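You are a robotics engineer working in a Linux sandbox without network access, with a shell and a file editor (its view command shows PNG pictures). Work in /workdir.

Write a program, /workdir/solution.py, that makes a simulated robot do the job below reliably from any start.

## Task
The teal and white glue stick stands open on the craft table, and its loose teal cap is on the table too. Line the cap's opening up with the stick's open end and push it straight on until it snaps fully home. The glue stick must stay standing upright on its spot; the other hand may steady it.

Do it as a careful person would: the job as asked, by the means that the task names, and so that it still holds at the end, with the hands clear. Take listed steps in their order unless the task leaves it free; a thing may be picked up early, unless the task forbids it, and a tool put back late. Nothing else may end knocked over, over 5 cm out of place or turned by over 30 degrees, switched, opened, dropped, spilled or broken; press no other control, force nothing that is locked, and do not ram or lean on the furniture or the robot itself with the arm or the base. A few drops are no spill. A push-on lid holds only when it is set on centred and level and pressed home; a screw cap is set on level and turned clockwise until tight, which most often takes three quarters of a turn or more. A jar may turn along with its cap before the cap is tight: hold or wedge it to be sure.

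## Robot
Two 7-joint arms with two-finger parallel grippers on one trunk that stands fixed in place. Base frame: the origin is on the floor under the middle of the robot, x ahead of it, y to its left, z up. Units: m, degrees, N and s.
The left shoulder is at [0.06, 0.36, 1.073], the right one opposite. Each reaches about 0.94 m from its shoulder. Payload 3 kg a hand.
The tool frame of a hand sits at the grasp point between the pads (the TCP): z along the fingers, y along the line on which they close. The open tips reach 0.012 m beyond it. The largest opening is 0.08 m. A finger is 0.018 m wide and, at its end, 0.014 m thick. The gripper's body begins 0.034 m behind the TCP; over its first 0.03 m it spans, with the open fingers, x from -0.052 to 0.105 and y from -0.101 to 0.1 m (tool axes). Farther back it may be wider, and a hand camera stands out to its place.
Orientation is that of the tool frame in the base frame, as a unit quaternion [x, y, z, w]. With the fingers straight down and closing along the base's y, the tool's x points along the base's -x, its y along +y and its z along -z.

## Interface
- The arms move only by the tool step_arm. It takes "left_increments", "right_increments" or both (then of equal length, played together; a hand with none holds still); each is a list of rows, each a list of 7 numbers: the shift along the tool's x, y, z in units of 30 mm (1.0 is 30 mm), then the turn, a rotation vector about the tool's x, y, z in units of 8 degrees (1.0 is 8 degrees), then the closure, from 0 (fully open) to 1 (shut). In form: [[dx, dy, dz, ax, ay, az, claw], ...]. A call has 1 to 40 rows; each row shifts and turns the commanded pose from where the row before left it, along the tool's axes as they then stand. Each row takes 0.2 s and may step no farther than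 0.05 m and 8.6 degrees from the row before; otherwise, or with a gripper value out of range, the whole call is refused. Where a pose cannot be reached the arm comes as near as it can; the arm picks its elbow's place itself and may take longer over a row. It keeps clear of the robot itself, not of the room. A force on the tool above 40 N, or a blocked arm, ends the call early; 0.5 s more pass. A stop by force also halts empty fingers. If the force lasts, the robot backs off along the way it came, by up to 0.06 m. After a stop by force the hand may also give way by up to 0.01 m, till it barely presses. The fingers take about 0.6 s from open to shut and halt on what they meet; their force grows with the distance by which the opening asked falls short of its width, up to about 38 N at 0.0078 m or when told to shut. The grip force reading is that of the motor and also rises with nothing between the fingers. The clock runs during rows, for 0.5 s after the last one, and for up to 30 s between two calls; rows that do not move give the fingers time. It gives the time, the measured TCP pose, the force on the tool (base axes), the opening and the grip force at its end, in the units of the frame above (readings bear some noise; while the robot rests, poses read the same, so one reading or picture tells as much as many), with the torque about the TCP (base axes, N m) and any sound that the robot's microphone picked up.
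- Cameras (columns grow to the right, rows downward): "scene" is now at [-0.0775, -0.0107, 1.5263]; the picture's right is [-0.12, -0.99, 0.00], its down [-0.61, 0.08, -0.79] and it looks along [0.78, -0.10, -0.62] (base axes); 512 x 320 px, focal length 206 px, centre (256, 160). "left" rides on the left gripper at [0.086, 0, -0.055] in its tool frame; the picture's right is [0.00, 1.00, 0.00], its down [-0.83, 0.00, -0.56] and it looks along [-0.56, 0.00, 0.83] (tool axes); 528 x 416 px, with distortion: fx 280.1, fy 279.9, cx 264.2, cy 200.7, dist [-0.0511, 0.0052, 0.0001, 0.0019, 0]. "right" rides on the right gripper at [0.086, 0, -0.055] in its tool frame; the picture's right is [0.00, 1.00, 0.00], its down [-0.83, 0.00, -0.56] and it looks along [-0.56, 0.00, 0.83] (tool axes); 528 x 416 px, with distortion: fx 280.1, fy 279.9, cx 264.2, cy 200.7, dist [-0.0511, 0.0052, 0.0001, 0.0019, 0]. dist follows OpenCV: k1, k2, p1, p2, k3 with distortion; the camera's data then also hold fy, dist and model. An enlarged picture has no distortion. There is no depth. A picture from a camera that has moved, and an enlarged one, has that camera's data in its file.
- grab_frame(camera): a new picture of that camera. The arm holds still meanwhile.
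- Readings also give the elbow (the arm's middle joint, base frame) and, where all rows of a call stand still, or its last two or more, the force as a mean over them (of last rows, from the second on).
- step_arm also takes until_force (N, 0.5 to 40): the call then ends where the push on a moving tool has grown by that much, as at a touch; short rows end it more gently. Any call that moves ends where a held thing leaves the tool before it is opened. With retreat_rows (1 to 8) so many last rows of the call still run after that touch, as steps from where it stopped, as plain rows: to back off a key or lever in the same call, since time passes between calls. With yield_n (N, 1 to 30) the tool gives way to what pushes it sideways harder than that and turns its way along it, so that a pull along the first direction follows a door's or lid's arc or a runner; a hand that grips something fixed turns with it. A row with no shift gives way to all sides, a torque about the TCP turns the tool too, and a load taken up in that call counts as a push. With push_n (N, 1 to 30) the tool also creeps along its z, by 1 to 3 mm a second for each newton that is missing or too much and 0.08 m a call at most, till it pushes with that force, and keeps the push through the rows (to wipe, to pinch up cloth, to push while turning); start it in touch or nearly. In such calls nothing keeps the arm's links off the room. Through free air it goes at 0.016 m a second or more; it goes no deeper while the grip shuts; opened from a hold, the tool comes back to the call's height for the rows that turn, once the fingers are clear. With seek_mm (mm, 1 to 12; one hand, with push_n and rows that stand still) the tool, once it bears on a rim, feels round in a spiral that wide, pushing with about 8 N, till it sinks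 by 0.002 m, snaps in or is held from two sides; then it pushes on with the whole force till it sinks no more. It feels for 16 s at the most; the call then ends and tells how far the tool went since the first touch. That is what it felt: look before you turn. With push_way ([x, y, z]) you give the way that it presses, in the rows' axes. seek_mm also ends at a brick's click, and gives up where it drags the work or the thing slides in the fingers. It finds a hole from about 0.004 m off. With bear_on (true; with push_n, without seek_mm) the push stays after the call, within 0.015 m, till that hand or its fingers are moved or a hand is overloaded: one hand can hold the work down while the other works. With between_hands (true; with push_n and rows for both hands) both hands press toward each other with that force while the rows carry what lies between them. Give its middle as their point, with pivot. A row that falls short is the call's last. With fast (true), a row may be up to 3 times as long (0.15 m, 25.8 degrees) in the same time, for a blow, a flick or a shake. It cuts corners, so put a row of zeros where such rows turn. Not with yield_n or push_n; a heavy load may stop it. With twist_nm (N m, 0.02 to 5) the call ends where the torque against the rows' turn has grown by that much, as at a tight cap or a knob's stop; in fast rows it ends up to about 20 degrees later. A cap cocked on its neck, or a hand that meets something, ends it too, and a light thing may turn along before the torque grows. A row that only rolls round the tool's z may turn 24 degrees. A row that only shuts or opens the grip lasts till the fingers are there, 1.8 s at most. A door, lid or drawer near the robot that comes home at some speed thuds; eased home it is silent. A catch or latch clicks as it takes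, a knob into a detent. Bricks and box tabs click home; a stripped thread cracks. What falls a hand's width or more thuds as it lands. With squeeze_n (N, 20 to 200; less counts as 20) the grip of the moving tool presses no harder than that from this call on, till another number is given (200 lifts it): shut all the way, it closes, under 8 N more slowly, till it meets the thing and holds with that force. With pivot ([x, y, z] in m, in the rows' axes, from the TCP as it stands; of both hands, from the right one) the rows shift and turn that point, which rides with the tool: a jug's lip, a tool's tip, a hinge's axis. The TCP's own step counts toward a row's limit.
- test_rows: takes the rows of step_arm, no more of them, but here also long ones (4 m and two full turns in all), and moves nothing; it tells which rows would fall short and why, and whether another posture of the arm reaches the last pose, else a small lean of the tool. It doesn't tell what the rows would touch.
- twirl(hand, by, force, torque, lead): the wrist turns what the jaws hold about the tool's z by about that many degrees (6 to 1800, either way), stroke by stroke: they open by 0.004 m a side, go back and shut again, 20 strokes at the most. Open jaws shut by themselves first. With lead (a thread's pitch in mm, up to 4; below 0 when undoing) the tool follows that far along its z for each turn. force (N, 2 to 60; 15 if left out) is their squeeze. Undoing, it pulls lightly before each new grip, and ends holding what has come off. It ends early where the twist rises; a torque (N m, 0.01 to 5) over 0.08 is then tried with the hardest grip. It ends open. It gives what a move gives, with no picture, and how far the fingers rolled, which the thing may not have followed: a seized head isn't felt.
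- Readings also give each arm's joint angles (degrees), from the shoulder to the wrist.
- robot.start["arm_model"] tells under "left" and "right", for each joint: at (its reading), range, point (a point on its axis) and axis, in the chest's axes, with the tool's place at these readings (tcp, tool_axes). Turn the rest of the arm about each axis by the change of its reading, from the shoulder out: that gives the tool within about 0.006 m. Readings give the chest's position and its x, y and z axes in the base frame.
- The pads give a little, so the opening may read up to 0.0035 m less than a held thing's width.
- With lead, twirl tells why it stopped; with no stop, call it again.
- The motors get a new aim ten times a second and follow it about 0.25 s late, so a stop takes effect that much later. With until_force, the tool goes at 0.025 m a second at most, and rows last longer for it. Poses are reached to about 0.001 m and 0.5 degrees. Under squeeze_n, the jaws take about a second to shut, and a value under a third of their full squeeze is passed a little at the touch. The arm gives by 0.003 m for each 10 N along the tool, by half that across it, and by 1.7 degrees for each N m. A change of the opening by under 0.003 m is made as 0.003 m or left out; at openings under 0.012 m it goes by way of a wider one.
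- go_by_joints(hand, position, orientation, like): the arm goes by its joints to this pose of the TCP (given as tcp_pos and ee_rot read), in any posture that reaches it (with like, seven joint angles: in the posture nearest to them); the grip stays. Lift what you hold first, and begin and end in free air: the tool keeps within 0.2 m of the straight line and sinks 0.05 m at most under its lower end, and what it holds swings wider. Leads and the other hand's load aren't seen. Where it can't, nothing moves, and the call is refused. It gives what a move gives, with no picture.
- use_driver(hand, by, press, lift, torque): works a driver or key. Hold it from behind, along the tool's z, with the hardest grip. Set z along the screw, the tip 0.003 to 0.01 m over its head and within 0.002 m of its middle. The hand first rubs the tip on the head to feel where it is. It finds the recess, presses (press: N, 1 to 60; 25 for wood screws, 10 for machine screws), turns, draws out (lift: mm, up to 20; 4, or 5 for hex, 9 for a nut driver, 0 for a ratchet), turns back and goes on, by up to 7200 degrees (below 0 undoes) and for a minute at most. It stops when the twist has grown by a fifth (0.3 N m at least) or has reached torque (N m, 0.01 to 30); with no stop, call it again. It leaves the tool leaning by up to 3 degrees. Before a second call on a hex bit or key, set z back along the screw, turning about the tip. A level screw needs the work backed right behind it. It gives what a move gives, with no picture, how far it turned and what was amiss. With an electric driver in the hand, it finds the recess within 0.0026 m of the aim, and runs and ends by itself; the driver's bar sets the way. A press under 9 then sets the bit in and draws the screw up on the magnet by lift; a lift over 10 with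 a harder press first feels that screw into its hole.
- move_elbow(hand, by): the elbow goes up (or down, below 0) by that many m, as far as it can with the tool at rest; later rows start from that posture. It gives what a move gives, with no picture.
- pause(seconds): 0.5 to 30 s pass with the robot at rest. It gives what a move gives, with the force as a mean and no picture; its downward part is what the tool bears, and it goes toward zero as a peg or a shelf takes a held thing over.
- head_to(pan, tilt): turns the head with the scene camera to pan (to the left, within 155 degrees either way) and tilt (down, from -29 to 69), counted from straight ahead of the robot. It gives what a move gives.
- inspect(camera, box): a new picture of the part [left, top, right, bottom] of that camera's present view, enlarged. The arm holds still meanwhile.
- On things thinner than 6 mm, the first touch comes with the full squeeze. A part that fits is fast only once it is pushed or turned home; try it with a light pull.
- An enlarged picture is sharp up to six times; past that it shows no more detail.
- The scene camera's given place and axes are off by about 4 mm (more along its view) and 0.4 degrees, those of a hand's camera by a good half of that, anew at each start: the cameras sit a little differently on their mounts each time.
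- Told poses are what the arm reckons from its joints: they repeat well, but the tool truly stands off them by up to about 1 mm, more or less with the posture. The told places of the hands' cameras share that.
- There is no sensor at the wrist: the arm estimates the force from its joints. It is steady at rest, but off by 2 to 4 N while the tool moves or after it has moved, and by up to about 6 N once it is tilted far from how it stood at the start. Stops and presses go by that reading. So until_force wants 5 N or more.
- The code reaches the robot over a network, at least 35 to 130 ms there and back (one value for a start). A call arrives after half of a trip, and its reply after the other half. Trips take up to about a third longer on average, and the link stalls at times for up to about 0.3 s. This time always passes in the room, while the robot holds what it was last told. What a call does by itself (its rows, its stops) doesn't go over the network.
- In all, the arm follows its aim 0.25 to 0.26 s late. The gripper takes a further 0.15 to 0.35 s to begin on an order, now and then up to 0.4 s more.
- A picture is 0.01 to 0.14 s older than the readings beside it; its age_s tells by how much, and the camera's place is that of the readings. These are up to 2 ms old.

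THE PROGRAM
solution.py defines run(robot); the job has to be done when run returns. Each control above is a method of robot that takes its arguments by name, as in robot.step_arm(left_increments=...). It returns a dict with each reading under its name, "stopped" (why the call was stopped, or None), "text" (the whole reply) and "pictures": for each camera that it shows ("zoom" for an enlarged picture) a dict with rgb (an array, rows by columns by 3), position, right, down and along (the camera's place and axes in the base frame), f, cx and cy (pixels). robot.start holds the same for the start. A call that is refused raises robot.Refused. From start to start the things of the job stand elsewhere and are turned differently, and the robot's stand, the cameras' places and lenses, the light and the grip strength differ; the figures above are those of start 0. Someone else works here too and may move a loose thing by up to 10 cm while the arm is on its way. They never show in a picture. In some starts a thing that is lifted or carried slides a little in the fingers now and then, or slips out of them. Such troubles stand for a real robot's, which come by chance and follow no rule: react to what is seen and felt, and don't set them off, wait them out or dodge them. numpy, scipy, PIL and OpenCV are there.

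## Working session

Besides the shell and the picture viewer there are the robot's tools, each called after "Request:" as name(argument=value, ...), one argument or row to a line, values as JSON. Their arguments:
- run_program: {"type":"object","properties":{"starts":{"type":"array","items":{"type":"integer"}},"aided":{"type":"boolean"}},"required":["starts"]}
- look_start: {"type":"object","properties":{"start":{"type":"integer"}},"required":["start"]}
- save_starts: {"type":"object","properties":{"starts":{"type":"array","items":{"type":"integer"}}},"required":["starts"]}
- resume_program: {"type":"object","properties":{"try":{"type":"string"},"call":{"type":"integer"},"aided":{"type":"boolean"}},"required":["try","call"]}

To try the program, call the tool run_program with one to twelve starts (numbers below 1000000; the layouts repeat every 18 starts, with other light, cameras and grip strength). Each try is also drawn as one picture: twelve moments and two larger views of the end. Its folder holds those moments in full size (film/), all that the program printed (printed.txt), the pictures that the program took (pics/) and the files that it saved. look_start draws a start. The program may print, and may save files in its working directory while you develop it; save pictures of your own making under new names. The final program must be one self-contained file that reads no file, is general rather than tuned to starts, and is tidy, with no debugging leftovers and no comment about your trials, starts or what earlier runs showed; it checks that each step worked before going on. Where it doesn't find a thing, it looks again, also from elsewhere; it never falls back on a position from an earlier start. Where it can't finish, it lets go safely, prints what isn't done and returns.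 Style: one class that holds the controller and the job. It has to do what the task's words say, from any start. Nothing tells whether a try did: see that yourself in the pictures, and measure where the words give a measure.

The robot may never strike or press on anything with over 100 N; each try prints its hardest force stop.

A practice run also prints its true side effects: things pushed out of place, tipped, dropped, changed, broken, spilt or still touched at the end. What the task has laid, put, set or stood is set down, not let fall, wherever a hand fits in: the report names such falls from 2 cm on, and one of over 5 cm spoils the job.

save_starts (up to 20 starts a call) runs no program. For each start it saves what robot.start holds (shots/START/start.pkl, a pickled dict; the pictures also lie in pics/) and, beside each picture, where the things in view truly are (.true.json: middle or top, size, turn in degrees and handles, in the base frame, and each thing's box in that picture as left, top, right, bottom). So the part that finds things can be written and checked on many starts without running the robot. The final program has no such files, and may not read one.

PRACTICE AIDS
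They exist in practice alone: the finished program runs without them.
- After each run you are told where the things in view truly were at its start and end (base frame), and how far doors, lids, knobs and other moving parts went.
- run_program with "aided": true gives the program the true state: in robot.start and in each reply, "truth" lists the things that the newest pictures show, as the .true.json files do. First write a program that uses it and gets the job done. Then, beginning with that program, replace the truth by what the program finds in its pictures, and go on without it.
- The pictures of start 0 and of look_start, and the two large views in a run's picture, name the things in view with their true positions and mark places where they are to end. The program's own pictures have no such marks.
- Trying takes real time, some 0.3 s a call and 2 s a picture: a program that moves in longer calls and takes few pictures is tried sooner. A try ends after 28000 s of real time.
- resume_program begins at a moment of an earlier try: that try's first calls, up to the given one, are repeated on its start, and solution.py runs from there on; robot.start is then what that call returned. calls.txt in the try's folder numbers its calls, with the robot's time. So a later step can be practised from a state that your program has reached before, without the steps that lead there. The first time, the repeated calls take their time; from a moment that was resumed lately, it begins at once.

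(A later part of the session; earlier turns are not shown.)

View /workdir/pics/sheet0.png

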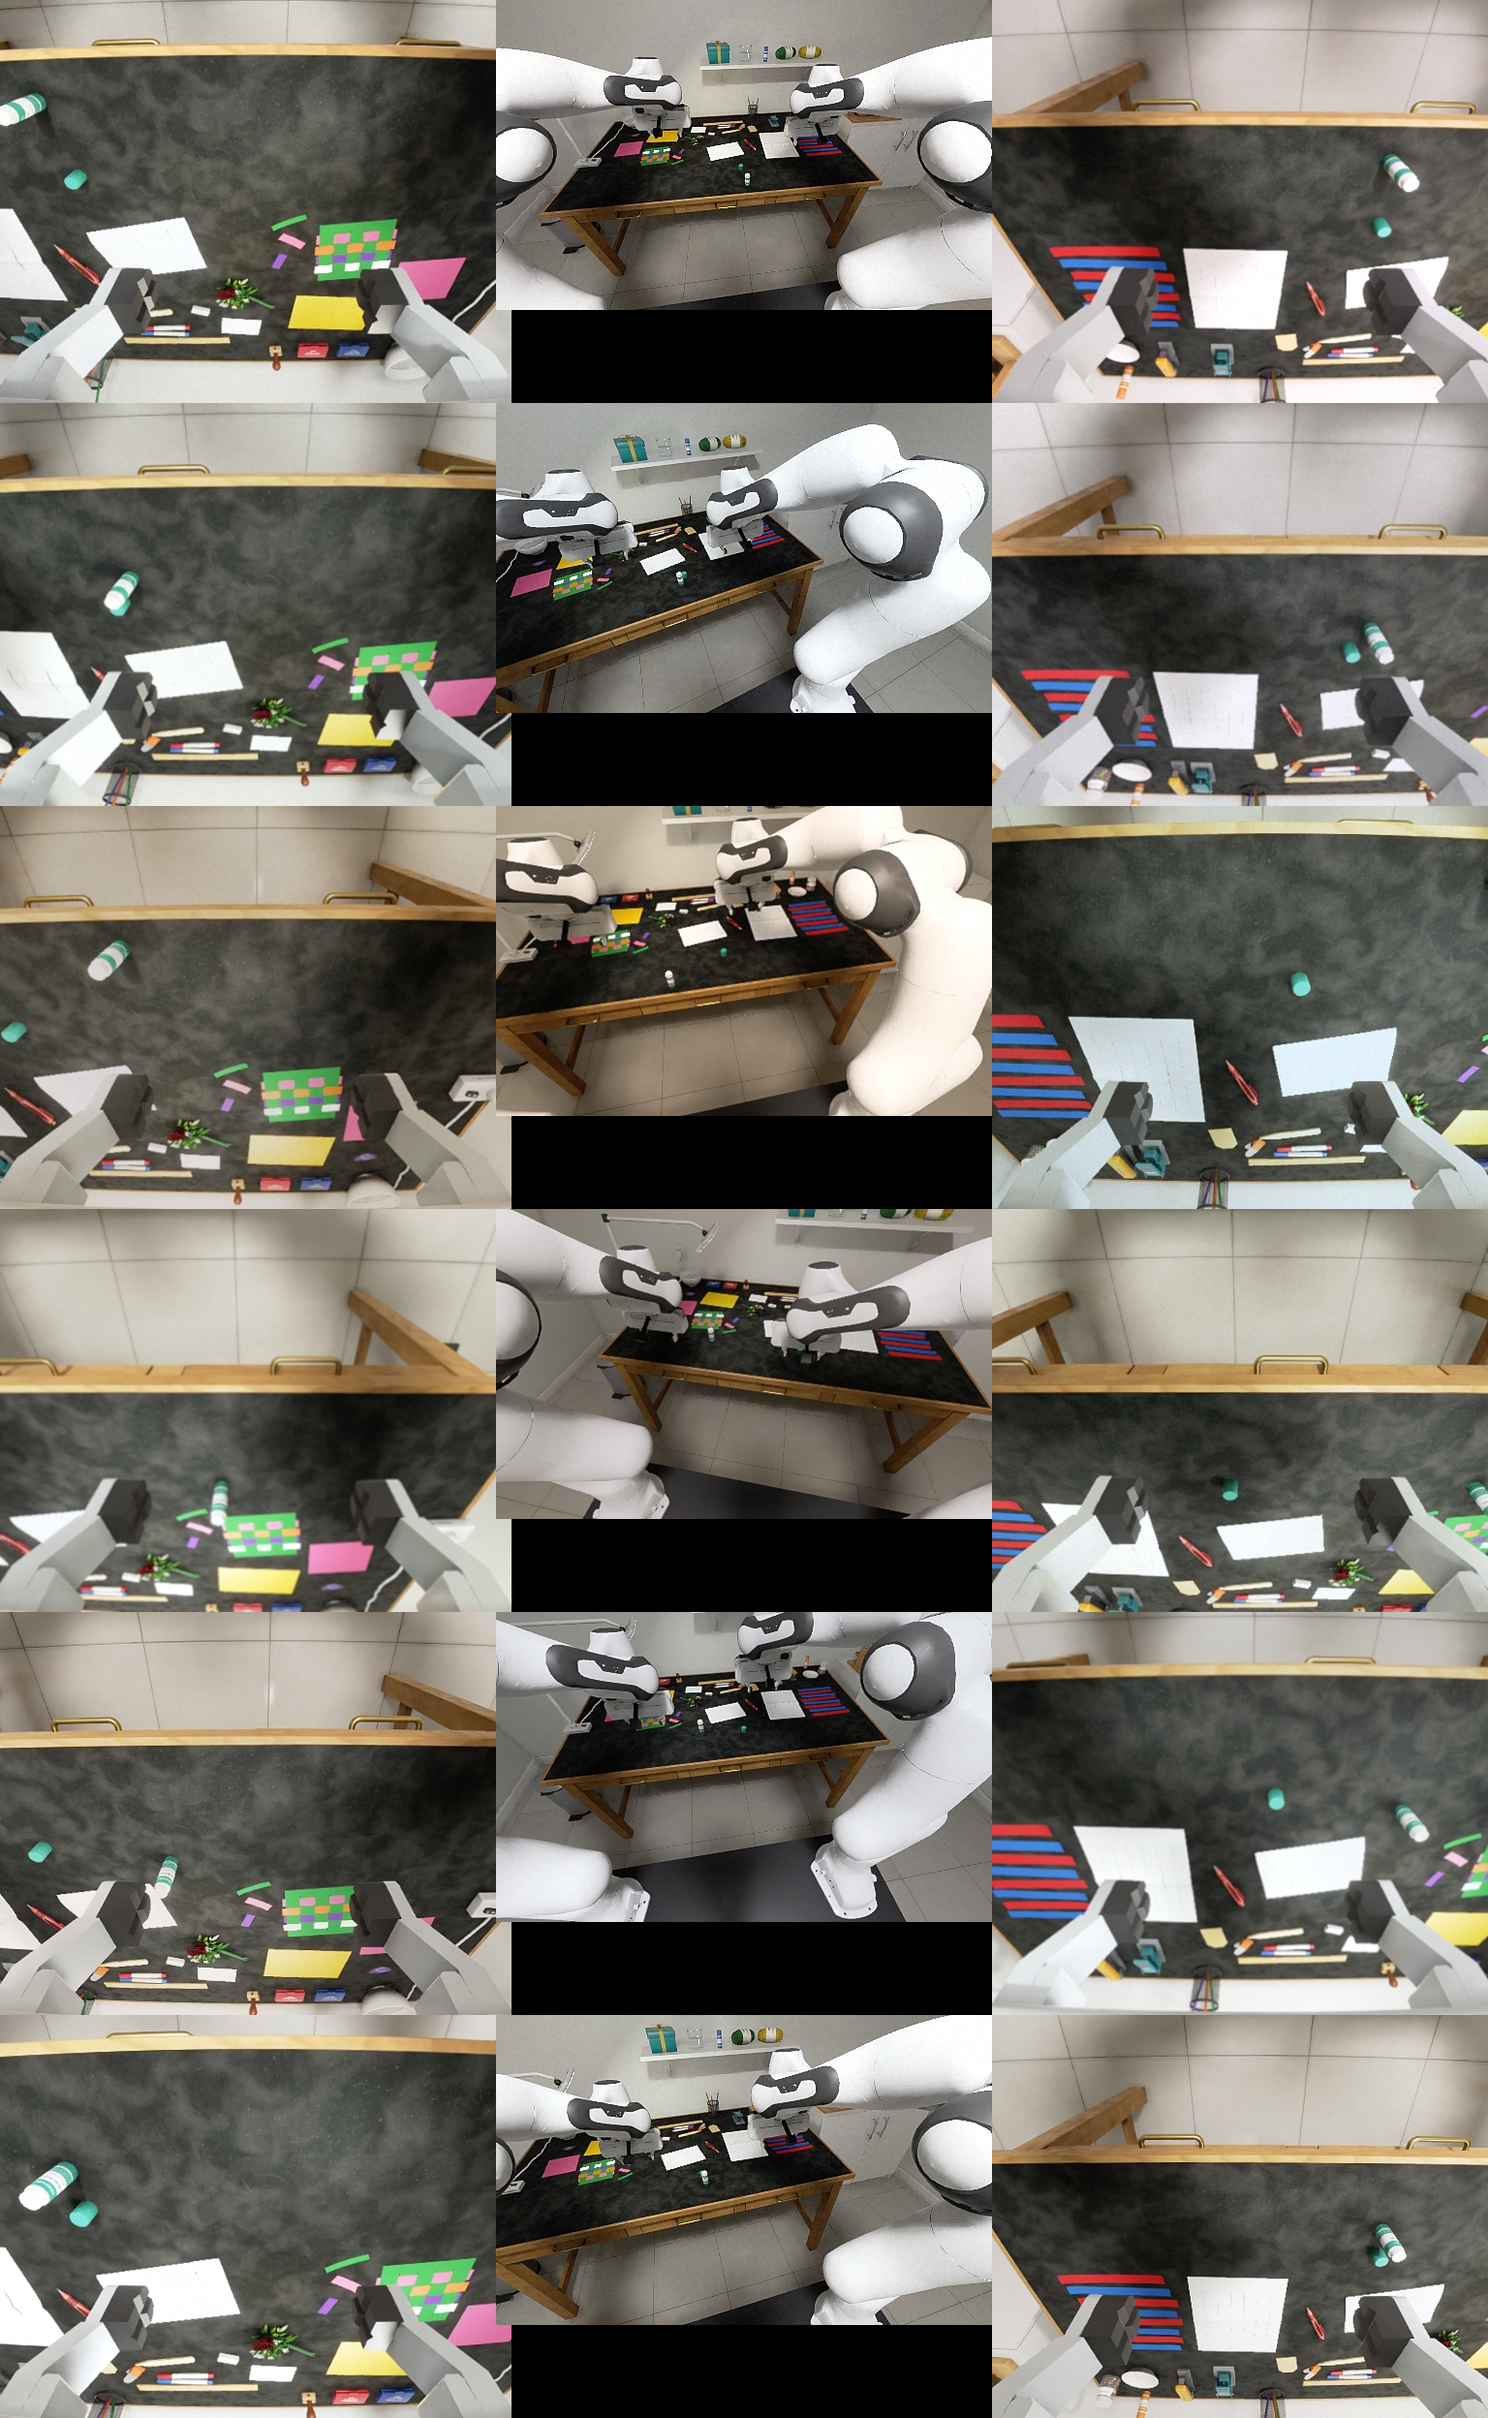

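View /workdir/pics/sheet1.png

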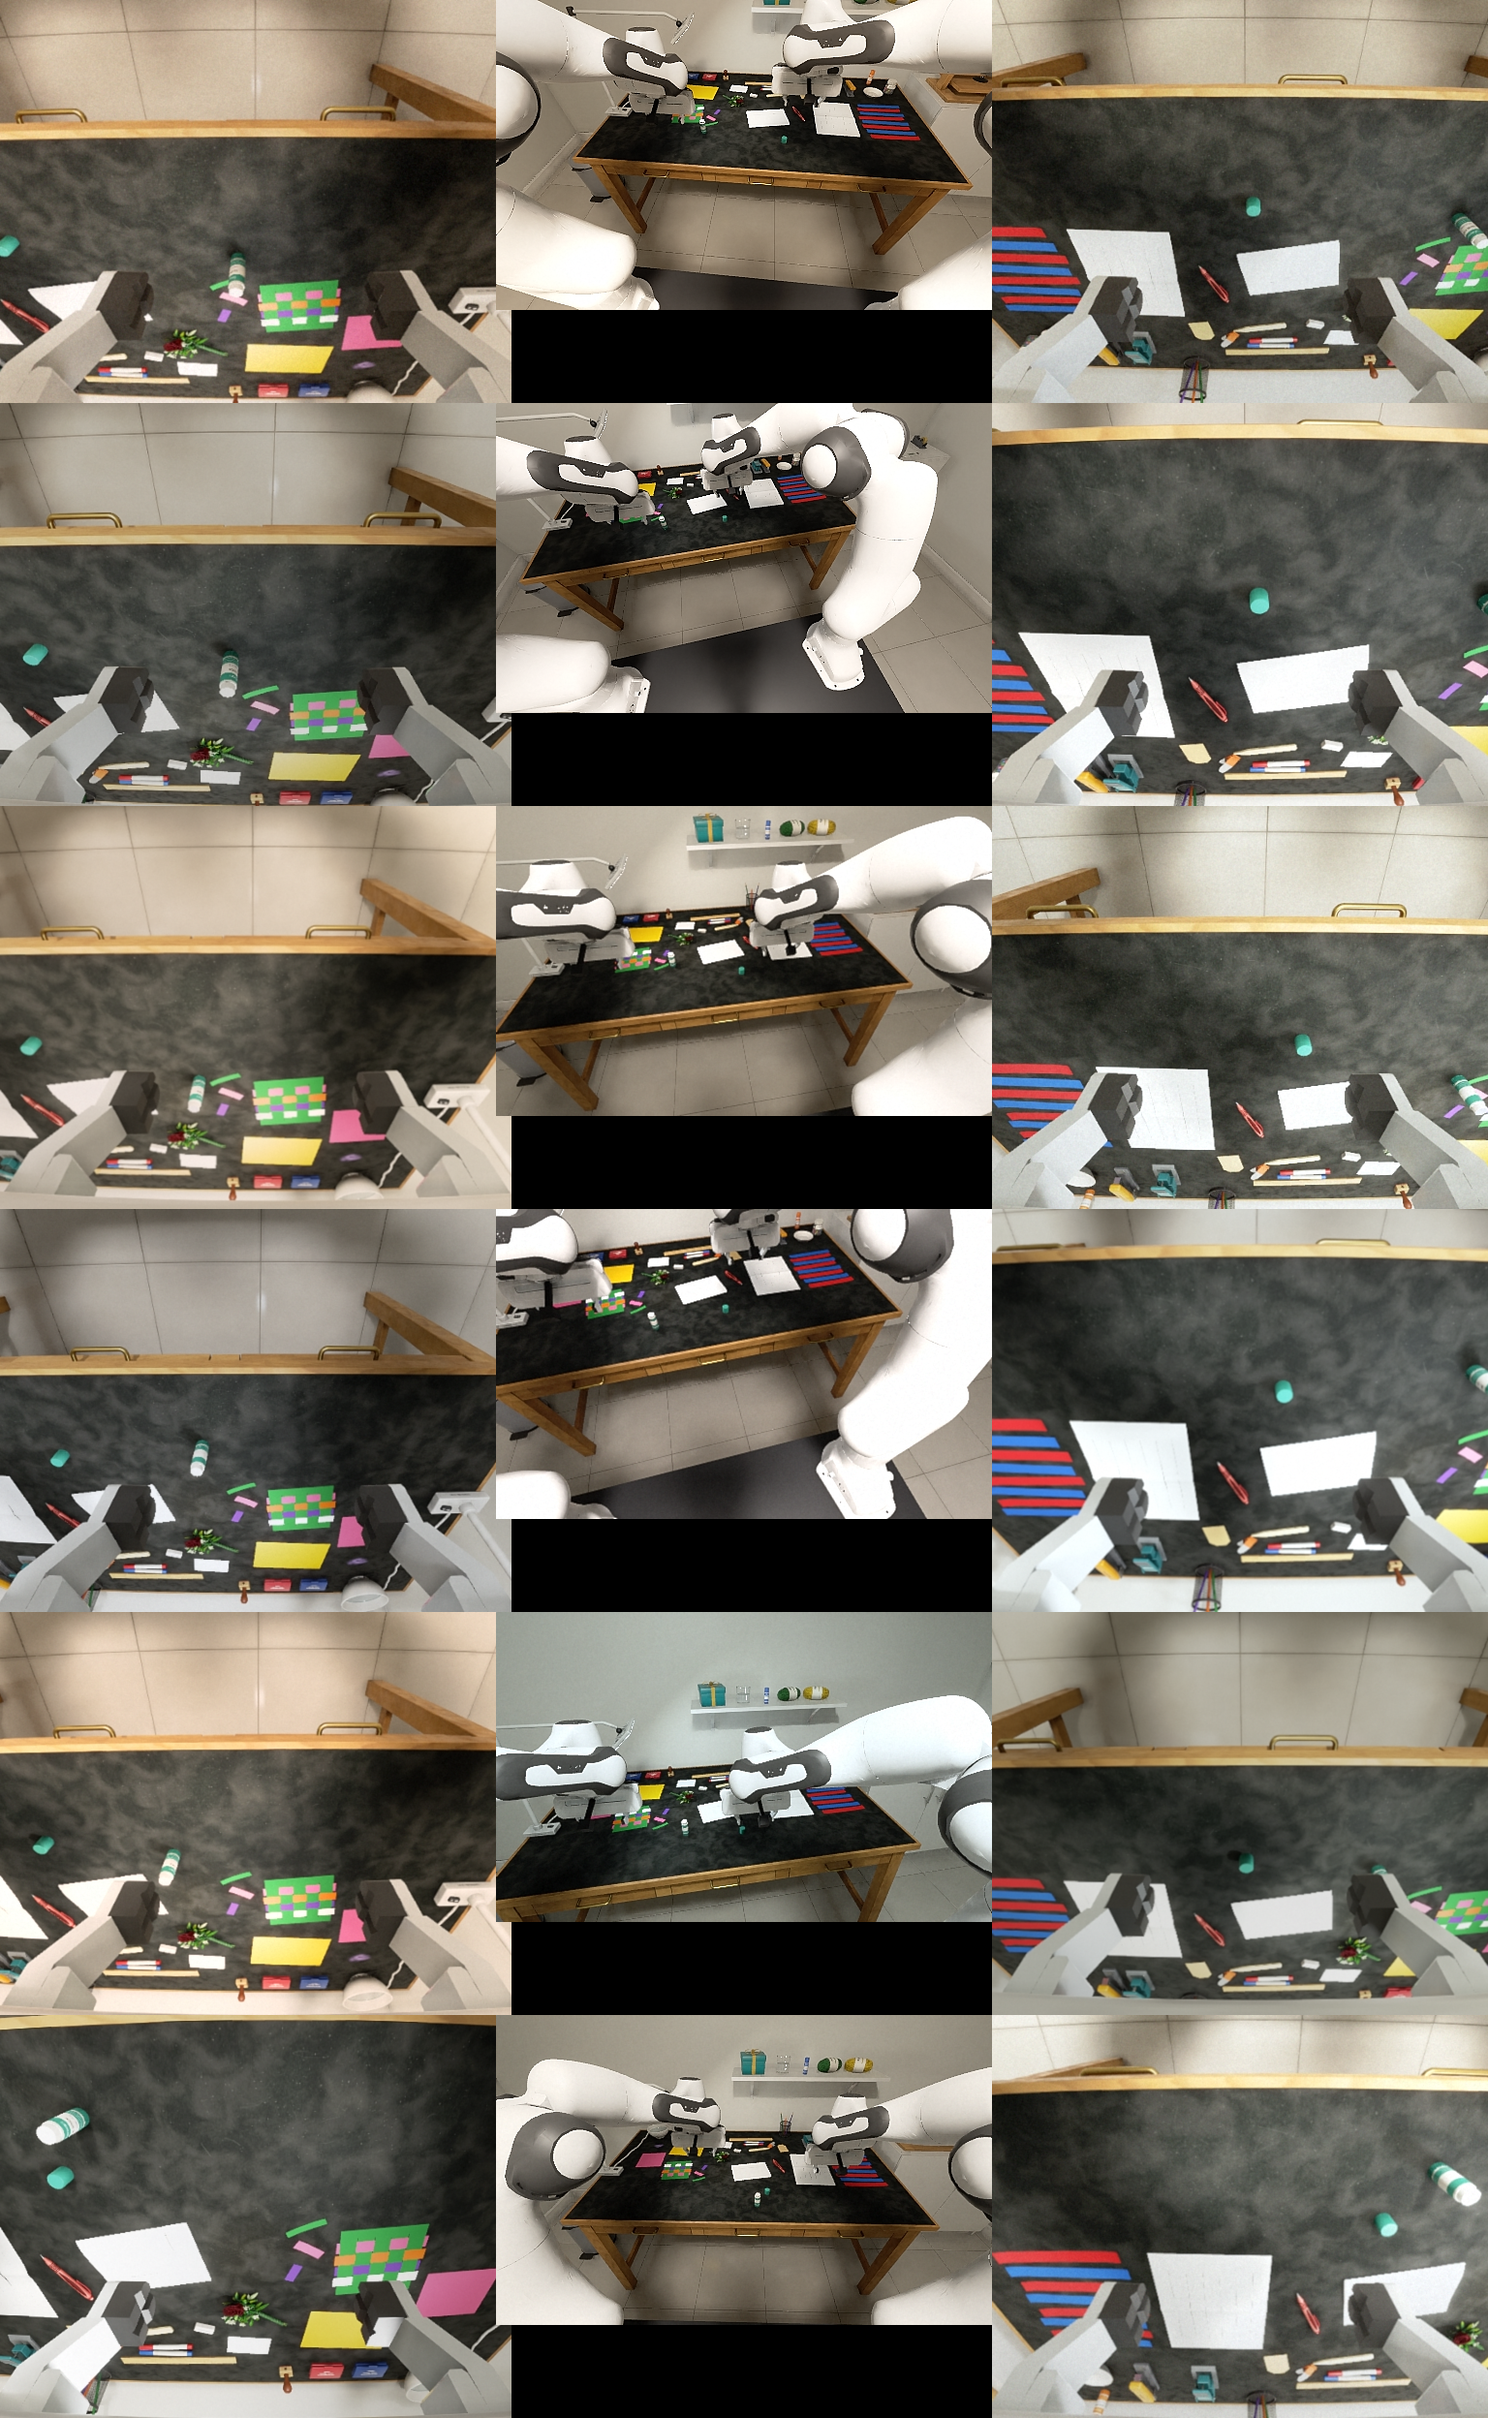

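View /workdir/pics/sheet2.png

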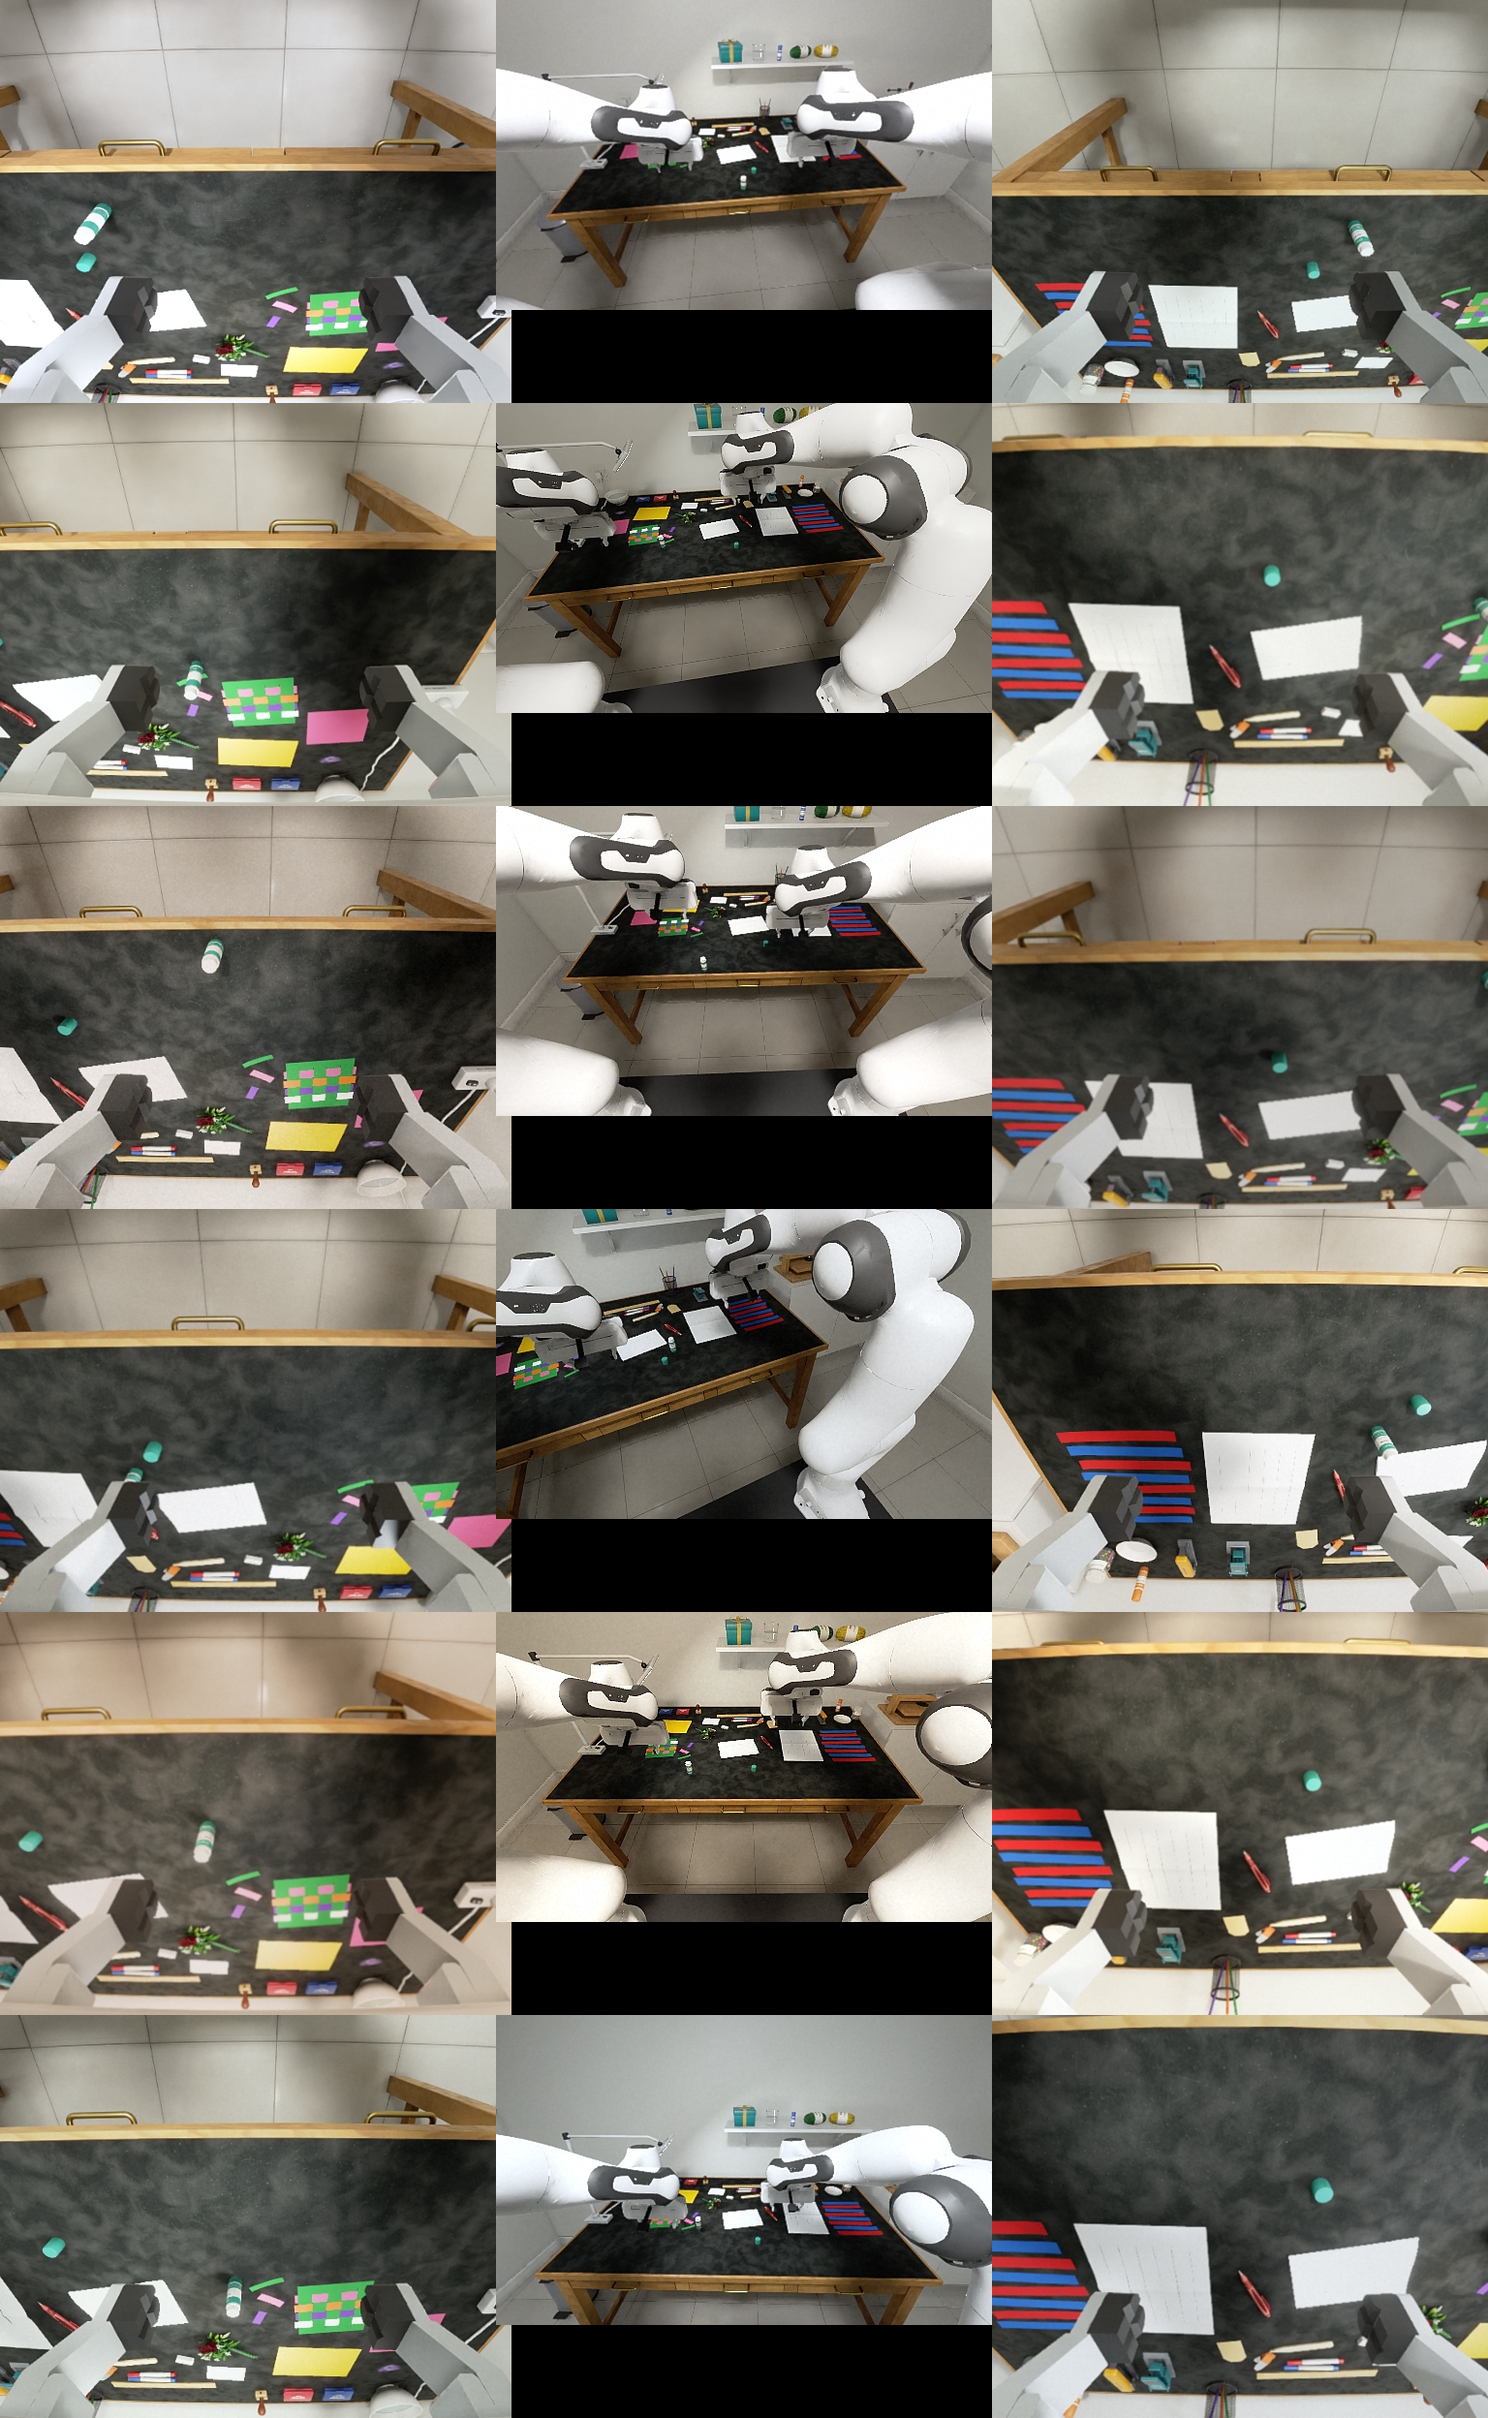

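```bash
cd /workdir; cat > solution.py <<'EOF'
import numpy as np, pickle, time
from scipy.spatial.transform import Rotation as Rot

def pose(az, tilt, flip=False):
    a, t = np.radians(az), np.radians(tilt)
    z = np.array([np.cos(a)*np.sin(t), np.sin(a)*np.sin(t), -np.cos(t)])
    y = np.array([-np.sin(a), np.cos(a), 0.0]) * (-1 if flip else 1)
    return np.column_stack([np.cross(y, z), y, z])

class X:
    def __init__(s, robot):
        s.r = robot; s.st = robot.start; s.log = []
    def cur(s, h):
        return np.array(s.st[h+'_tcp_pos']), Rot.from_quat(s.st[h+'_ee_rot']).as_matrix()
    def move(s, h, p, R, claw=0, step=0.03, **kw):
        p0, R0 = s.cur(h)
        rv = Rot.from_matrix(R0.T @ R).as_rotvec()
        n = int(max(1, np.ceil(np.linalg.norm(p-p0)/step), np.ceil(np.degrees(np.linalg.norm(rv))/7)))
        rows = []
        for i in range(n):
            Ri = R0 @ Rot.from_rotvec(rv*i/n).as_matrix()
            rows.append(list(Ri.T @ (p-p0)/n/0.03) + list(np.degrees(rv)/n/8) + [claw])
        t=time.time()
        s.st = s.r.step_arm(**{h+'_increments': [[float(v) for v in r] for r in rows]}, **kw)
        p1, R1 = s.cur(h)
        print('move', h, 'err', np.round((p1-p)*1000,2), np.round(np.degrees(Rot.from_matrix(R1@R.T).as_rotvec()),2), s.st['stopped'], list(s.st.get('pictures',{})), round(time.time()-t,2))
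        s.log.append(s.st)
    def zoom(s, cam, P, half):
        c = s.r.grab_frame(camera=cam)
        s.log.append(c)
        c = c['pictures'][cam]
        d = P - c['position']
        u = c['cx'] + c['f']*(d@c['right'])/(d@c['along']); v = c['cy'] + c['f']*(d@c['down'])/(d@c['along'])
        z = s.r.inspect(camera=cam, box=[int(u-half), int(v-half), int(u+half), int(v+half)])
        s.log.append(z)
        print([int(u-half), int(v-half), int(u+half), int(v+half)], z['text'], {k:(v if k!='rgb' else v.shape) for k,v in z['pictures']['zoom'].items()})

def run(robot):
    x = X(robot)
    stick = np.array([0.65,-0.119,0.76]); cap = np.array([0.78,-0.1,0.76])
    x.move('left', np.array([0.55,0.35,1.05]), pose(0,0))
    print(x.st['text'])
    x.move('right', stick+[0,0,0.2], pose(20,0))
    x.zoom('right', stick+[0,0,0.04], 60)
    x.move('right', stick+[0,0,0.105], pose(20,0))
    x.zoom('right', stick+[0,0,0.04], 80)
    x.move('right', stick+[0,0,0.12], pose(20,25))
    x.zoom('right', stick+[0,0,0.04], 90)
    x.zoom('right', stick+[0,0,0.06], 44)
    x.move('right', cap+[0,0,0.16], pose(-30,10))
    x.move('right', cap+[0,0,0.06], pose(-30,10))
    x.zoom('right', cap+[0,0,0.013], 60)
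    print(x.st['text'])
    print(robot.test_rows(right_increments=[[-10,0,0,0,0,0,0]]))
    x.zoom('scene', stick+[0.05,0,0.04], 25)
    pickle.dump(x.log, open('log.pkl','wb'))
EOF
```

```text
(no output)
```

Request:
run_program(
  starts=[0],
  aided=true,
)

```text
start 0: the program ran to its end; ended at 12 s after 19 calls; force stops 0; side effects: none; picture: runs/002_start0/film.png
truly, at the start (base frame, m): teal glue stick middle [0.65, -0.119, 0.796], turned 94.0 degrees; teal glue stick knob middle [0.65, -0.119, 0.767], turned to -0.0 degrees (shut 0.0, open 540.0); green paper offcut middle [0.885, 0.275, 0.761], its own corners [[0.865, 0.304, 0.761], [0.895, 0.241, 0.762], [0.906, 0.246, 0.762], [0.876, 0.309, 0.761]], 100% lying open
truly, at the end (base frame, m): teal glue stick middle [0.65, -0.119, 0.796], turned 94.0 degrees; glue stick cap middle [0.78, -0.1, 0.773], turned -90.0 degrees; teal glue stick knob middle [0.65, -0.119, 0.767], turned to -0.0 degrees (shut 0.0, open 540.0); middle table drawer middle [0.77, 0.0, 0.66], slid to 0.0 (shut 0.0, open 0.32); folded white sheet middle [0.964, -0.012, 0.762], its own corners [[1.017, 0.101, 0.76], [1.057, -0.103, 0.76], [1.056, -0.104, 0.761], [1.013, 0.102, 0.761]], 52% lying open; red mechanical pencil middle [1.003, -0.187, 0.764], turned 114.0 degrees; pencil button middle [1.069, -0.16, 0.766], slid to -0.0 (shut 0.0, open 0.002); slit weaving sheet middle [1.0, -0.375, 0.761], its own corners [[0.855, -0.266, 0.76], [0.849, -0.476, 0.76], [1.145, -0.484, 0.76], [1.151, -0.274, 0.76]], 100% lying open; green paper offcut middle [0.885, 0.275, 0.761], its own corners [[0.865, 0.304, 0.761], [0.895, 0.241, 0.762], [0.906, 0.246, 0.762], [0.876, 0.309, 0.761]], 100%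 lying open; artificial rose posy middle [1.106, 0.19, 0.781], turned -90.0 degrees; lamp head middle [0.934, 0.357, 1.208], turned to 0.0 degrees (shut 0.0, open 45.0); pink paper offcut middle [0.935, 0.285, 0.761], its own corners [[0.941, 0.313, 0.761], [0.913, 0.266, 0.761], [0.93, 0.256, 0.761], [0.957, 0.304, 0.761]], 100% lying open; right table drawer middle [0.77, -0.49, 0.66], slid to 0.0 (shut 0.0, open 0.32); bone folder middle [1.199, -0.078, 0.763], turned -78.0 degrees; purple paper offcut middle [0.995, 0.262, 0.761], its own corners [[0.971, 0.261, 0.761], [1.013, 0.245, 0.762], [1.019, 0.262, 0.762], [0.977, 0.278, 0.761]], 100% lying open; eraser middle [1.175, 0.07, 0.766], turned -110.0 degrees
truly, parts that move: teal glue stick knob turns from 0 (shut) to 540 (open) degrees: -0 at the start, -0 to -0 on the way, -0 at the end; middle table drawer slides from 0 (shut) to 320 (open) mm: 0 at the start, 0 to 0 on the way, 0 at the end; right table drawer slides from 0 (shut) to 320 (open) mm: 0 at the start, 0 to 0 on the way, 0 at the end; pencil button slides from 0 (shut) to 2 (open) mm: -0 at the start, -0 to -0 on the way, -0 at the end; lamp head turns from 0 (shut) to 45 (open) degrees: 0 at the start, 0 to 0 on the way, 0 at the end
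3, -0.187, 0.764], 'size': [0.018, 0.012, 0.13], 'yaw': 114.0, 'tilt': 89, 'foot_top_z': [0.754, 0.774]}, {'name': 'pencil button', 'centre': [1.069, -0.16, 0.766], 'handles': [[1.075, -0.158, 0.766]], 'moves': 'slides', 'axis': [-0.91, -0.41, -0.01], 'now': -0.0, 'shut_open': [0.0, 0.002]}, {'name': 'slit weaving sheet', 'centre': [1.0, -0.375, 0.761], 'corners': [[1.151, -0.274, 0.76], [0.855, -0.266, 0.76], [0.849, -0.476, 0.76], [1.145, -0.484, 0.76]], 'top_z': 0.765, 'own_corners': [[0.855, -0.266, 0.76], [0.849, -0.476, 0.76], [1.145, -0.484, 0.76], [1.151, -0.274, 0.76]], 'lies_open': 1.0}, {'name': 'green paper offcut', 'centre': [0.885, 0.275, 0.761], 'corners': [[0.906, 0.246, 0.762], [0.876, 0.309, 0.761], [0.865, 0.304, 0.761], [0.895, 0.241, 0.762]], 'top_z': 0.762, 'own_corners': [[0.865, 0.304, 0.761], [0.895, 0.241, 0.762], [0.906, 0.246, 0.762], [0.876, 0.309, 0.761]], 'lies_open': 1.0}, {'name': 'artificial rose posy', 'centre': [1.106, 0.19, 0.781], 'size': [0.143, 0.122, 0.044], 'yaw': -90.0, 'tilt': 0, 'foot_top_z': [0.758, 0.803]}, {'name': 'pink paper offcut', 'centre': [0.935, 0.285, 0.761], 'corners': [[0.957, 0.304, 0.761], [0.941, 0.313, 0.761], [0.913, 0.266, 0.761], [0.93, 0.256, 0.761]], 'top_z': 0.761, 'own_corners': [[0.941, 0.313, 0.761], [0.913, 0.266, 0.761], [0.93, 0.256, 0.761], [0.957, 0.304, 0.761]], 'lies_open': 1.0}, {'name': 'right table drawer', 'centre': [0.77, -0.49, 0.66], 'handles': [[0.581, -0.49, 0.675]], 'moves': 'slides', 'axis': [-1.0, 0.0, 0.0], 'now': 0.0, 'shut_open': [0.0, 0.32]}, {'name': 'bone folder', 'centre': [1.199, -0.078, 0.763], 'size': [0.145, 0.021, 0.006], 'yaw': -78.0, 'tilt': 0, 'foot_top_z': [0.76, 0.766]}, {'name': 'purple paper offcut', 'centre': [0.995, 0.262, 0.761], 'corners': [[1.019, 0.262, 0.762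], [0.977, 0.278, 0.761], [0.971, 0.261, 0.761], [1.013, 0.245, 0.762]], 'top_z': 0.762, 'own_corners': [[0.971, 0.261, 0.761], [1.013, 0.245, 0.762], [1.019, 0.262, 0.762], [0.977, 0.278, 0.761]], 'lies_open': 1.0}, {'name': 'eraser', 'centre': [1.175, 0.07, 0.766], 'size': [0.045, 0.02, 0.012], 'yaw': -110.0, 'tilt': 0, 'foot_top_z': [0.76, 0.772]}], 'pictures': {}}
[233, 151, 283, 201] 6.40 times; it has an f, cx and cy of its own {'position': array([-0.0775, -0.0107,  1.5263]), 'right': array([-0.1223, -0.9925,  0.    ]), 'down': array([-0.6127,  0.0755, -0.7867]), 'along': array([ 0.7808, -0.0962, -0.6174]), 'f': 1315.0, 'cx': 243.2, 'cy': 57.6, 'age_s': 0.046, 'rgb': (320, 512, 3)}
```

```bash
cd /workdir; ls runs/002_start0 runs/002_start0/pics; cut -c1-420 runs/002_start0/printed.txt | head -90; cat runs/002_start0/calls.txt | cut -c1-150
```

```text
runs/002_start0:
calls.txt
film
film.png
log.pkl
pics
printed.txt
solution.py

runs/002_start0/pics:
000_left.json
000_left.png
000_right.json
000_right.png
000_scene.json
000_scene.png
003_right.json
003_right.png
004_zoom.json
004_zoom.png
007_right.json
007_right.png
008_zoom.json
008_zoom.png
010_right.json
010_right.png
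011_zoom.json
011_zoom.png
012_right.json
012_right.png
013_zoom.json
013_zoom.png
017_right.json
017_right.png
018_zoom.json
018_zoom.png
020_scene.json
020_scene.png
021_zoom.json
021_zoom.png
move left err [ 0.2 -0.2 -0.2] [-0.11 -0.11  0.  ] None [] 1.65
time_s: 1.8
left_tcp_pos: [0.5502, 0.3498, 1.0498]
left_ee_rot: [0.0, 1.0, -0.001, 0.001]
left_contact_force: [0.5, -0.9, -0.6]
left_torque: [0.15, 0.01, 0.06]
left_opening: 0.0799
left_finger_force: 0.1
left_joint angles: [3.2, -8.5, -2.0, 131.6, -0.2, 56.8, 1.3]
left_elbow: [0.0951, 0.3609, 1.3981]
right_tcp_pos: [0.5349, -0.3423, 1.0929]
right_ee_rot: [0.0, 1.0, 0.0, 0.0]
right_contact_force: [1.5, 2.1, -0.4]
right_torque: [-0.16, 0.12, 0.01]
right_opening: 0.0799
right_finger_force: 0.1
right_joint angles: [1.6, -13.3, 0.5, 130.1, 0.1, 63.2, 2.1]
right_elbow: [0.067, -0.3588, 1.4001]
left joints allow a turn about the tool's z of: [210.0, -120.0]
chest position: [0.0001, -0.0, 1.0729]
chest axes: [[1.0, 0.0, -0.0001], [0.0, 1.0, 0.0002], [0.0001, -0.0002, 1.0]]
head pan, tilt: [-7.0, 38.1]
move right err [-0.2  0.6  0. ] [0.   0.   0.04] None [] 2.32
[202, 78, 322, 198] 3.44 times; it has an f, cx and cy of its own {'position': array([ 0.5693, -0.1473,  1.0141]), 'right': array([-3.432e-01,  9.393e-01,  8.000e-04]), 'down': array([0.7758, 0.283 , 0.564 ]), 'along': array([ 0.5295,  0.1943, -0.8258]), 'f': 963.4, 'cx': 272.4, 'cy': 427.8, 'age_s': 0.026, 'rgb': (419, 528, 3)}
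move right err [ 0.  -0.6  0.1] [0.   0.   0.04] None [] 1.21
[185, 126, 345, 286] 2.59 times; it has an f, cx and cy of its own {'position': array([ 0.5697, -0.1488,  0.9198]), 'right': array([-3.415e-01,  9.399e-01,  8.000e-04]), 'down': array([0.7771, 0.282 , 0.5628]), 'along': array([ 0.5287,  0.1929, -0.8266]), 'f': 725.6, 'cx': 262.3, 'cy': 195.2, 'age_s': 0.047, 'rgb': (419, 528, 3)}
move right err [ 0.7  0.  -0.2] [-0.06  0.02 -0.08] None [] 1.42
[175, 50, 355, 230] 2.28 times; it has an f, cx and cy of its own {'position': array([ 0.5558, -0.1534,  0.8931]), 'right': array([-0.34  ,  0.9404, -0.0018]), 'down': array([0.4799, 0.1751, 0.8597]), 'along': array([ 0.8087,  0.2915, -0.5109]), 'f': 638.4, 'cx': 262.8, 'cy': 351.2, 'age_s': 0.026, 'rgb': (419, 528, 3)}
[221, 130, 309, 218] 4.73 times; it has an f, cx and cy of its own {'position': array([ 0.5558, -0.1534,  0.8931]), 'right': array([-0.3401,  0.9404, -0.0019]), 'down': array([0.4802, 0.1753, 0.8595]), 'along': array([ 0.8085,  0.2913, -0.5112]), 'f': 1325.4, 'cx': 260.4, 'cy': 336.3, 'age_s': 0.02, 'rgb': (419, 528, 3)}
move right err [-0.6  0.3  0.2] [ 0.22  0.08 -0.12] None [] 1.97
move right err [ 0.9 -1.2 -0.1] [-0.18 -0.05 -0.04] None [] 1.42
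[204, 154, 324, 274] 3.47 times; it has an f, cx and cy of its own {'position': array([ 0.6993, -0.0535,  0.8591]), 'right': array([ 0.4996,  0.8663, -0.0034]), 'down': array([ 0.6205, -0.3551,  0.6992]), 'along': array([ 0.6045, -0.3514, -0.7149]), 'f': 970.6, 'cx': 265.0, 'cy': 162.6, 'age_s': 0.043, 'rgb': (419, 528, 3)}
time_s: 11.8
left_tcp_pos: [0.5495, 0.3496, 1.0503]
left_ee_rot: [0.0, 1.0, 0.0, 0.0]
left_contact_force: [2.9, -1.3, 0.5]
left_torque: [0.15, 0.25, 0.09]
left_opening: 0.0799
left_finger_force: 0.2
left_joint angles: [3.2, -8.5, -2.0, 131.6, -0.3, 56.9, 1.4]
left_elbow: [0.0951, 0.3609, 1.3981]
right_tcp_pos: [0.7809, -0.1012, 0.8199]
right_ee_rot: [0.258, 0.962, -0.024, 0.085]
right_contact_force: [-1.0, 1.5, -0.2]
right_torque: [-0.14, -0.16, -0.01]
right_opening: 0.0799
right_finger_force: 0.0
right_joint angles: [27.4, 54.6, -8.8, 74.4, -1.3, 45.2, 53.5]
right_elbow: [0.3361, -0.2312, 1.189]
right joints allow a turn about the tool's z of: [80.0, -280.0]
chest position: [0.0, 0.0001, 1.0729]
chest axes: [[1.0, 0.0001, 0.0], [-0.0001, 1.0, 0.0001], [0.0, -0.0001, 1.0]]
head pan, tilt: [-7.0, 38.1]
{'stopped': None, 'text': 'right hand would fall short: row 1 (row 1: the arm is stretched; short by 0.201 m and 0.0 degrees; no clear posture reaches the last pose from here)', 'right hand would fall short': 'row 1 (row 1: the arm is stretched; short by 0.201 m and 0.0 degrees; no clear posture reaches the last pose from here)', 'truth': [{'name': 'teal glue stick', 'centre': [0.65, -0.119, 0.796], 'size': [0.025, 0
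[233, 151, 283, 201] 6.40 times; it has an f, cx and cy of its own {'position': array([-0.0775, -0.0107,  1.5263]), 'right': array([-0.1223, -0.9925,  0.    ]), 'down': array([-0.6127,  0.0755, -0.7867]), 'along': array([ 0.7808, -0.0962, -0.6174]), 'f': 1315.0, 'cx': 243.2, 'cy': 57.6, 'age_s': 0.046, 'rgb': (320, 512, 3)}
1 1.8 s step_arm
2 4.3 s step_arm
3 4.4 s grab_frame
4 4.5 s inspect
5 5.9 s step_arm
6 6.0 s grab_frame
7 6.1 s inspect
8 7.6 s step_arm
9 7.7 s grab_frame
10 7.8 s inspect
11 7.9 s grab_frame
12 8.0 s inspect
13 10.2 s step_arm
14 11.8 s step_arm
15 11.9 s grab_frame
16 12.0 s inspect
17 12.1 s test_rows
18 12.1 s grab_frame
19 12.2 s inspect
```

```bash
cd /workdir; python3 -c "
from PIL import Image
W=Image.new('RGB',(528*3,419*2))
for i,n in enumerate(['004_zoom','008_zoom','011_zoom','013_zoom','018_zoom','021_zoom']):
    W.paste(Image.open(f'runs/002_start0/pics/{n}.png'),(i%3*528,i//3*419))
W.save('pics/a.png')"
```

```text
(no output)
```

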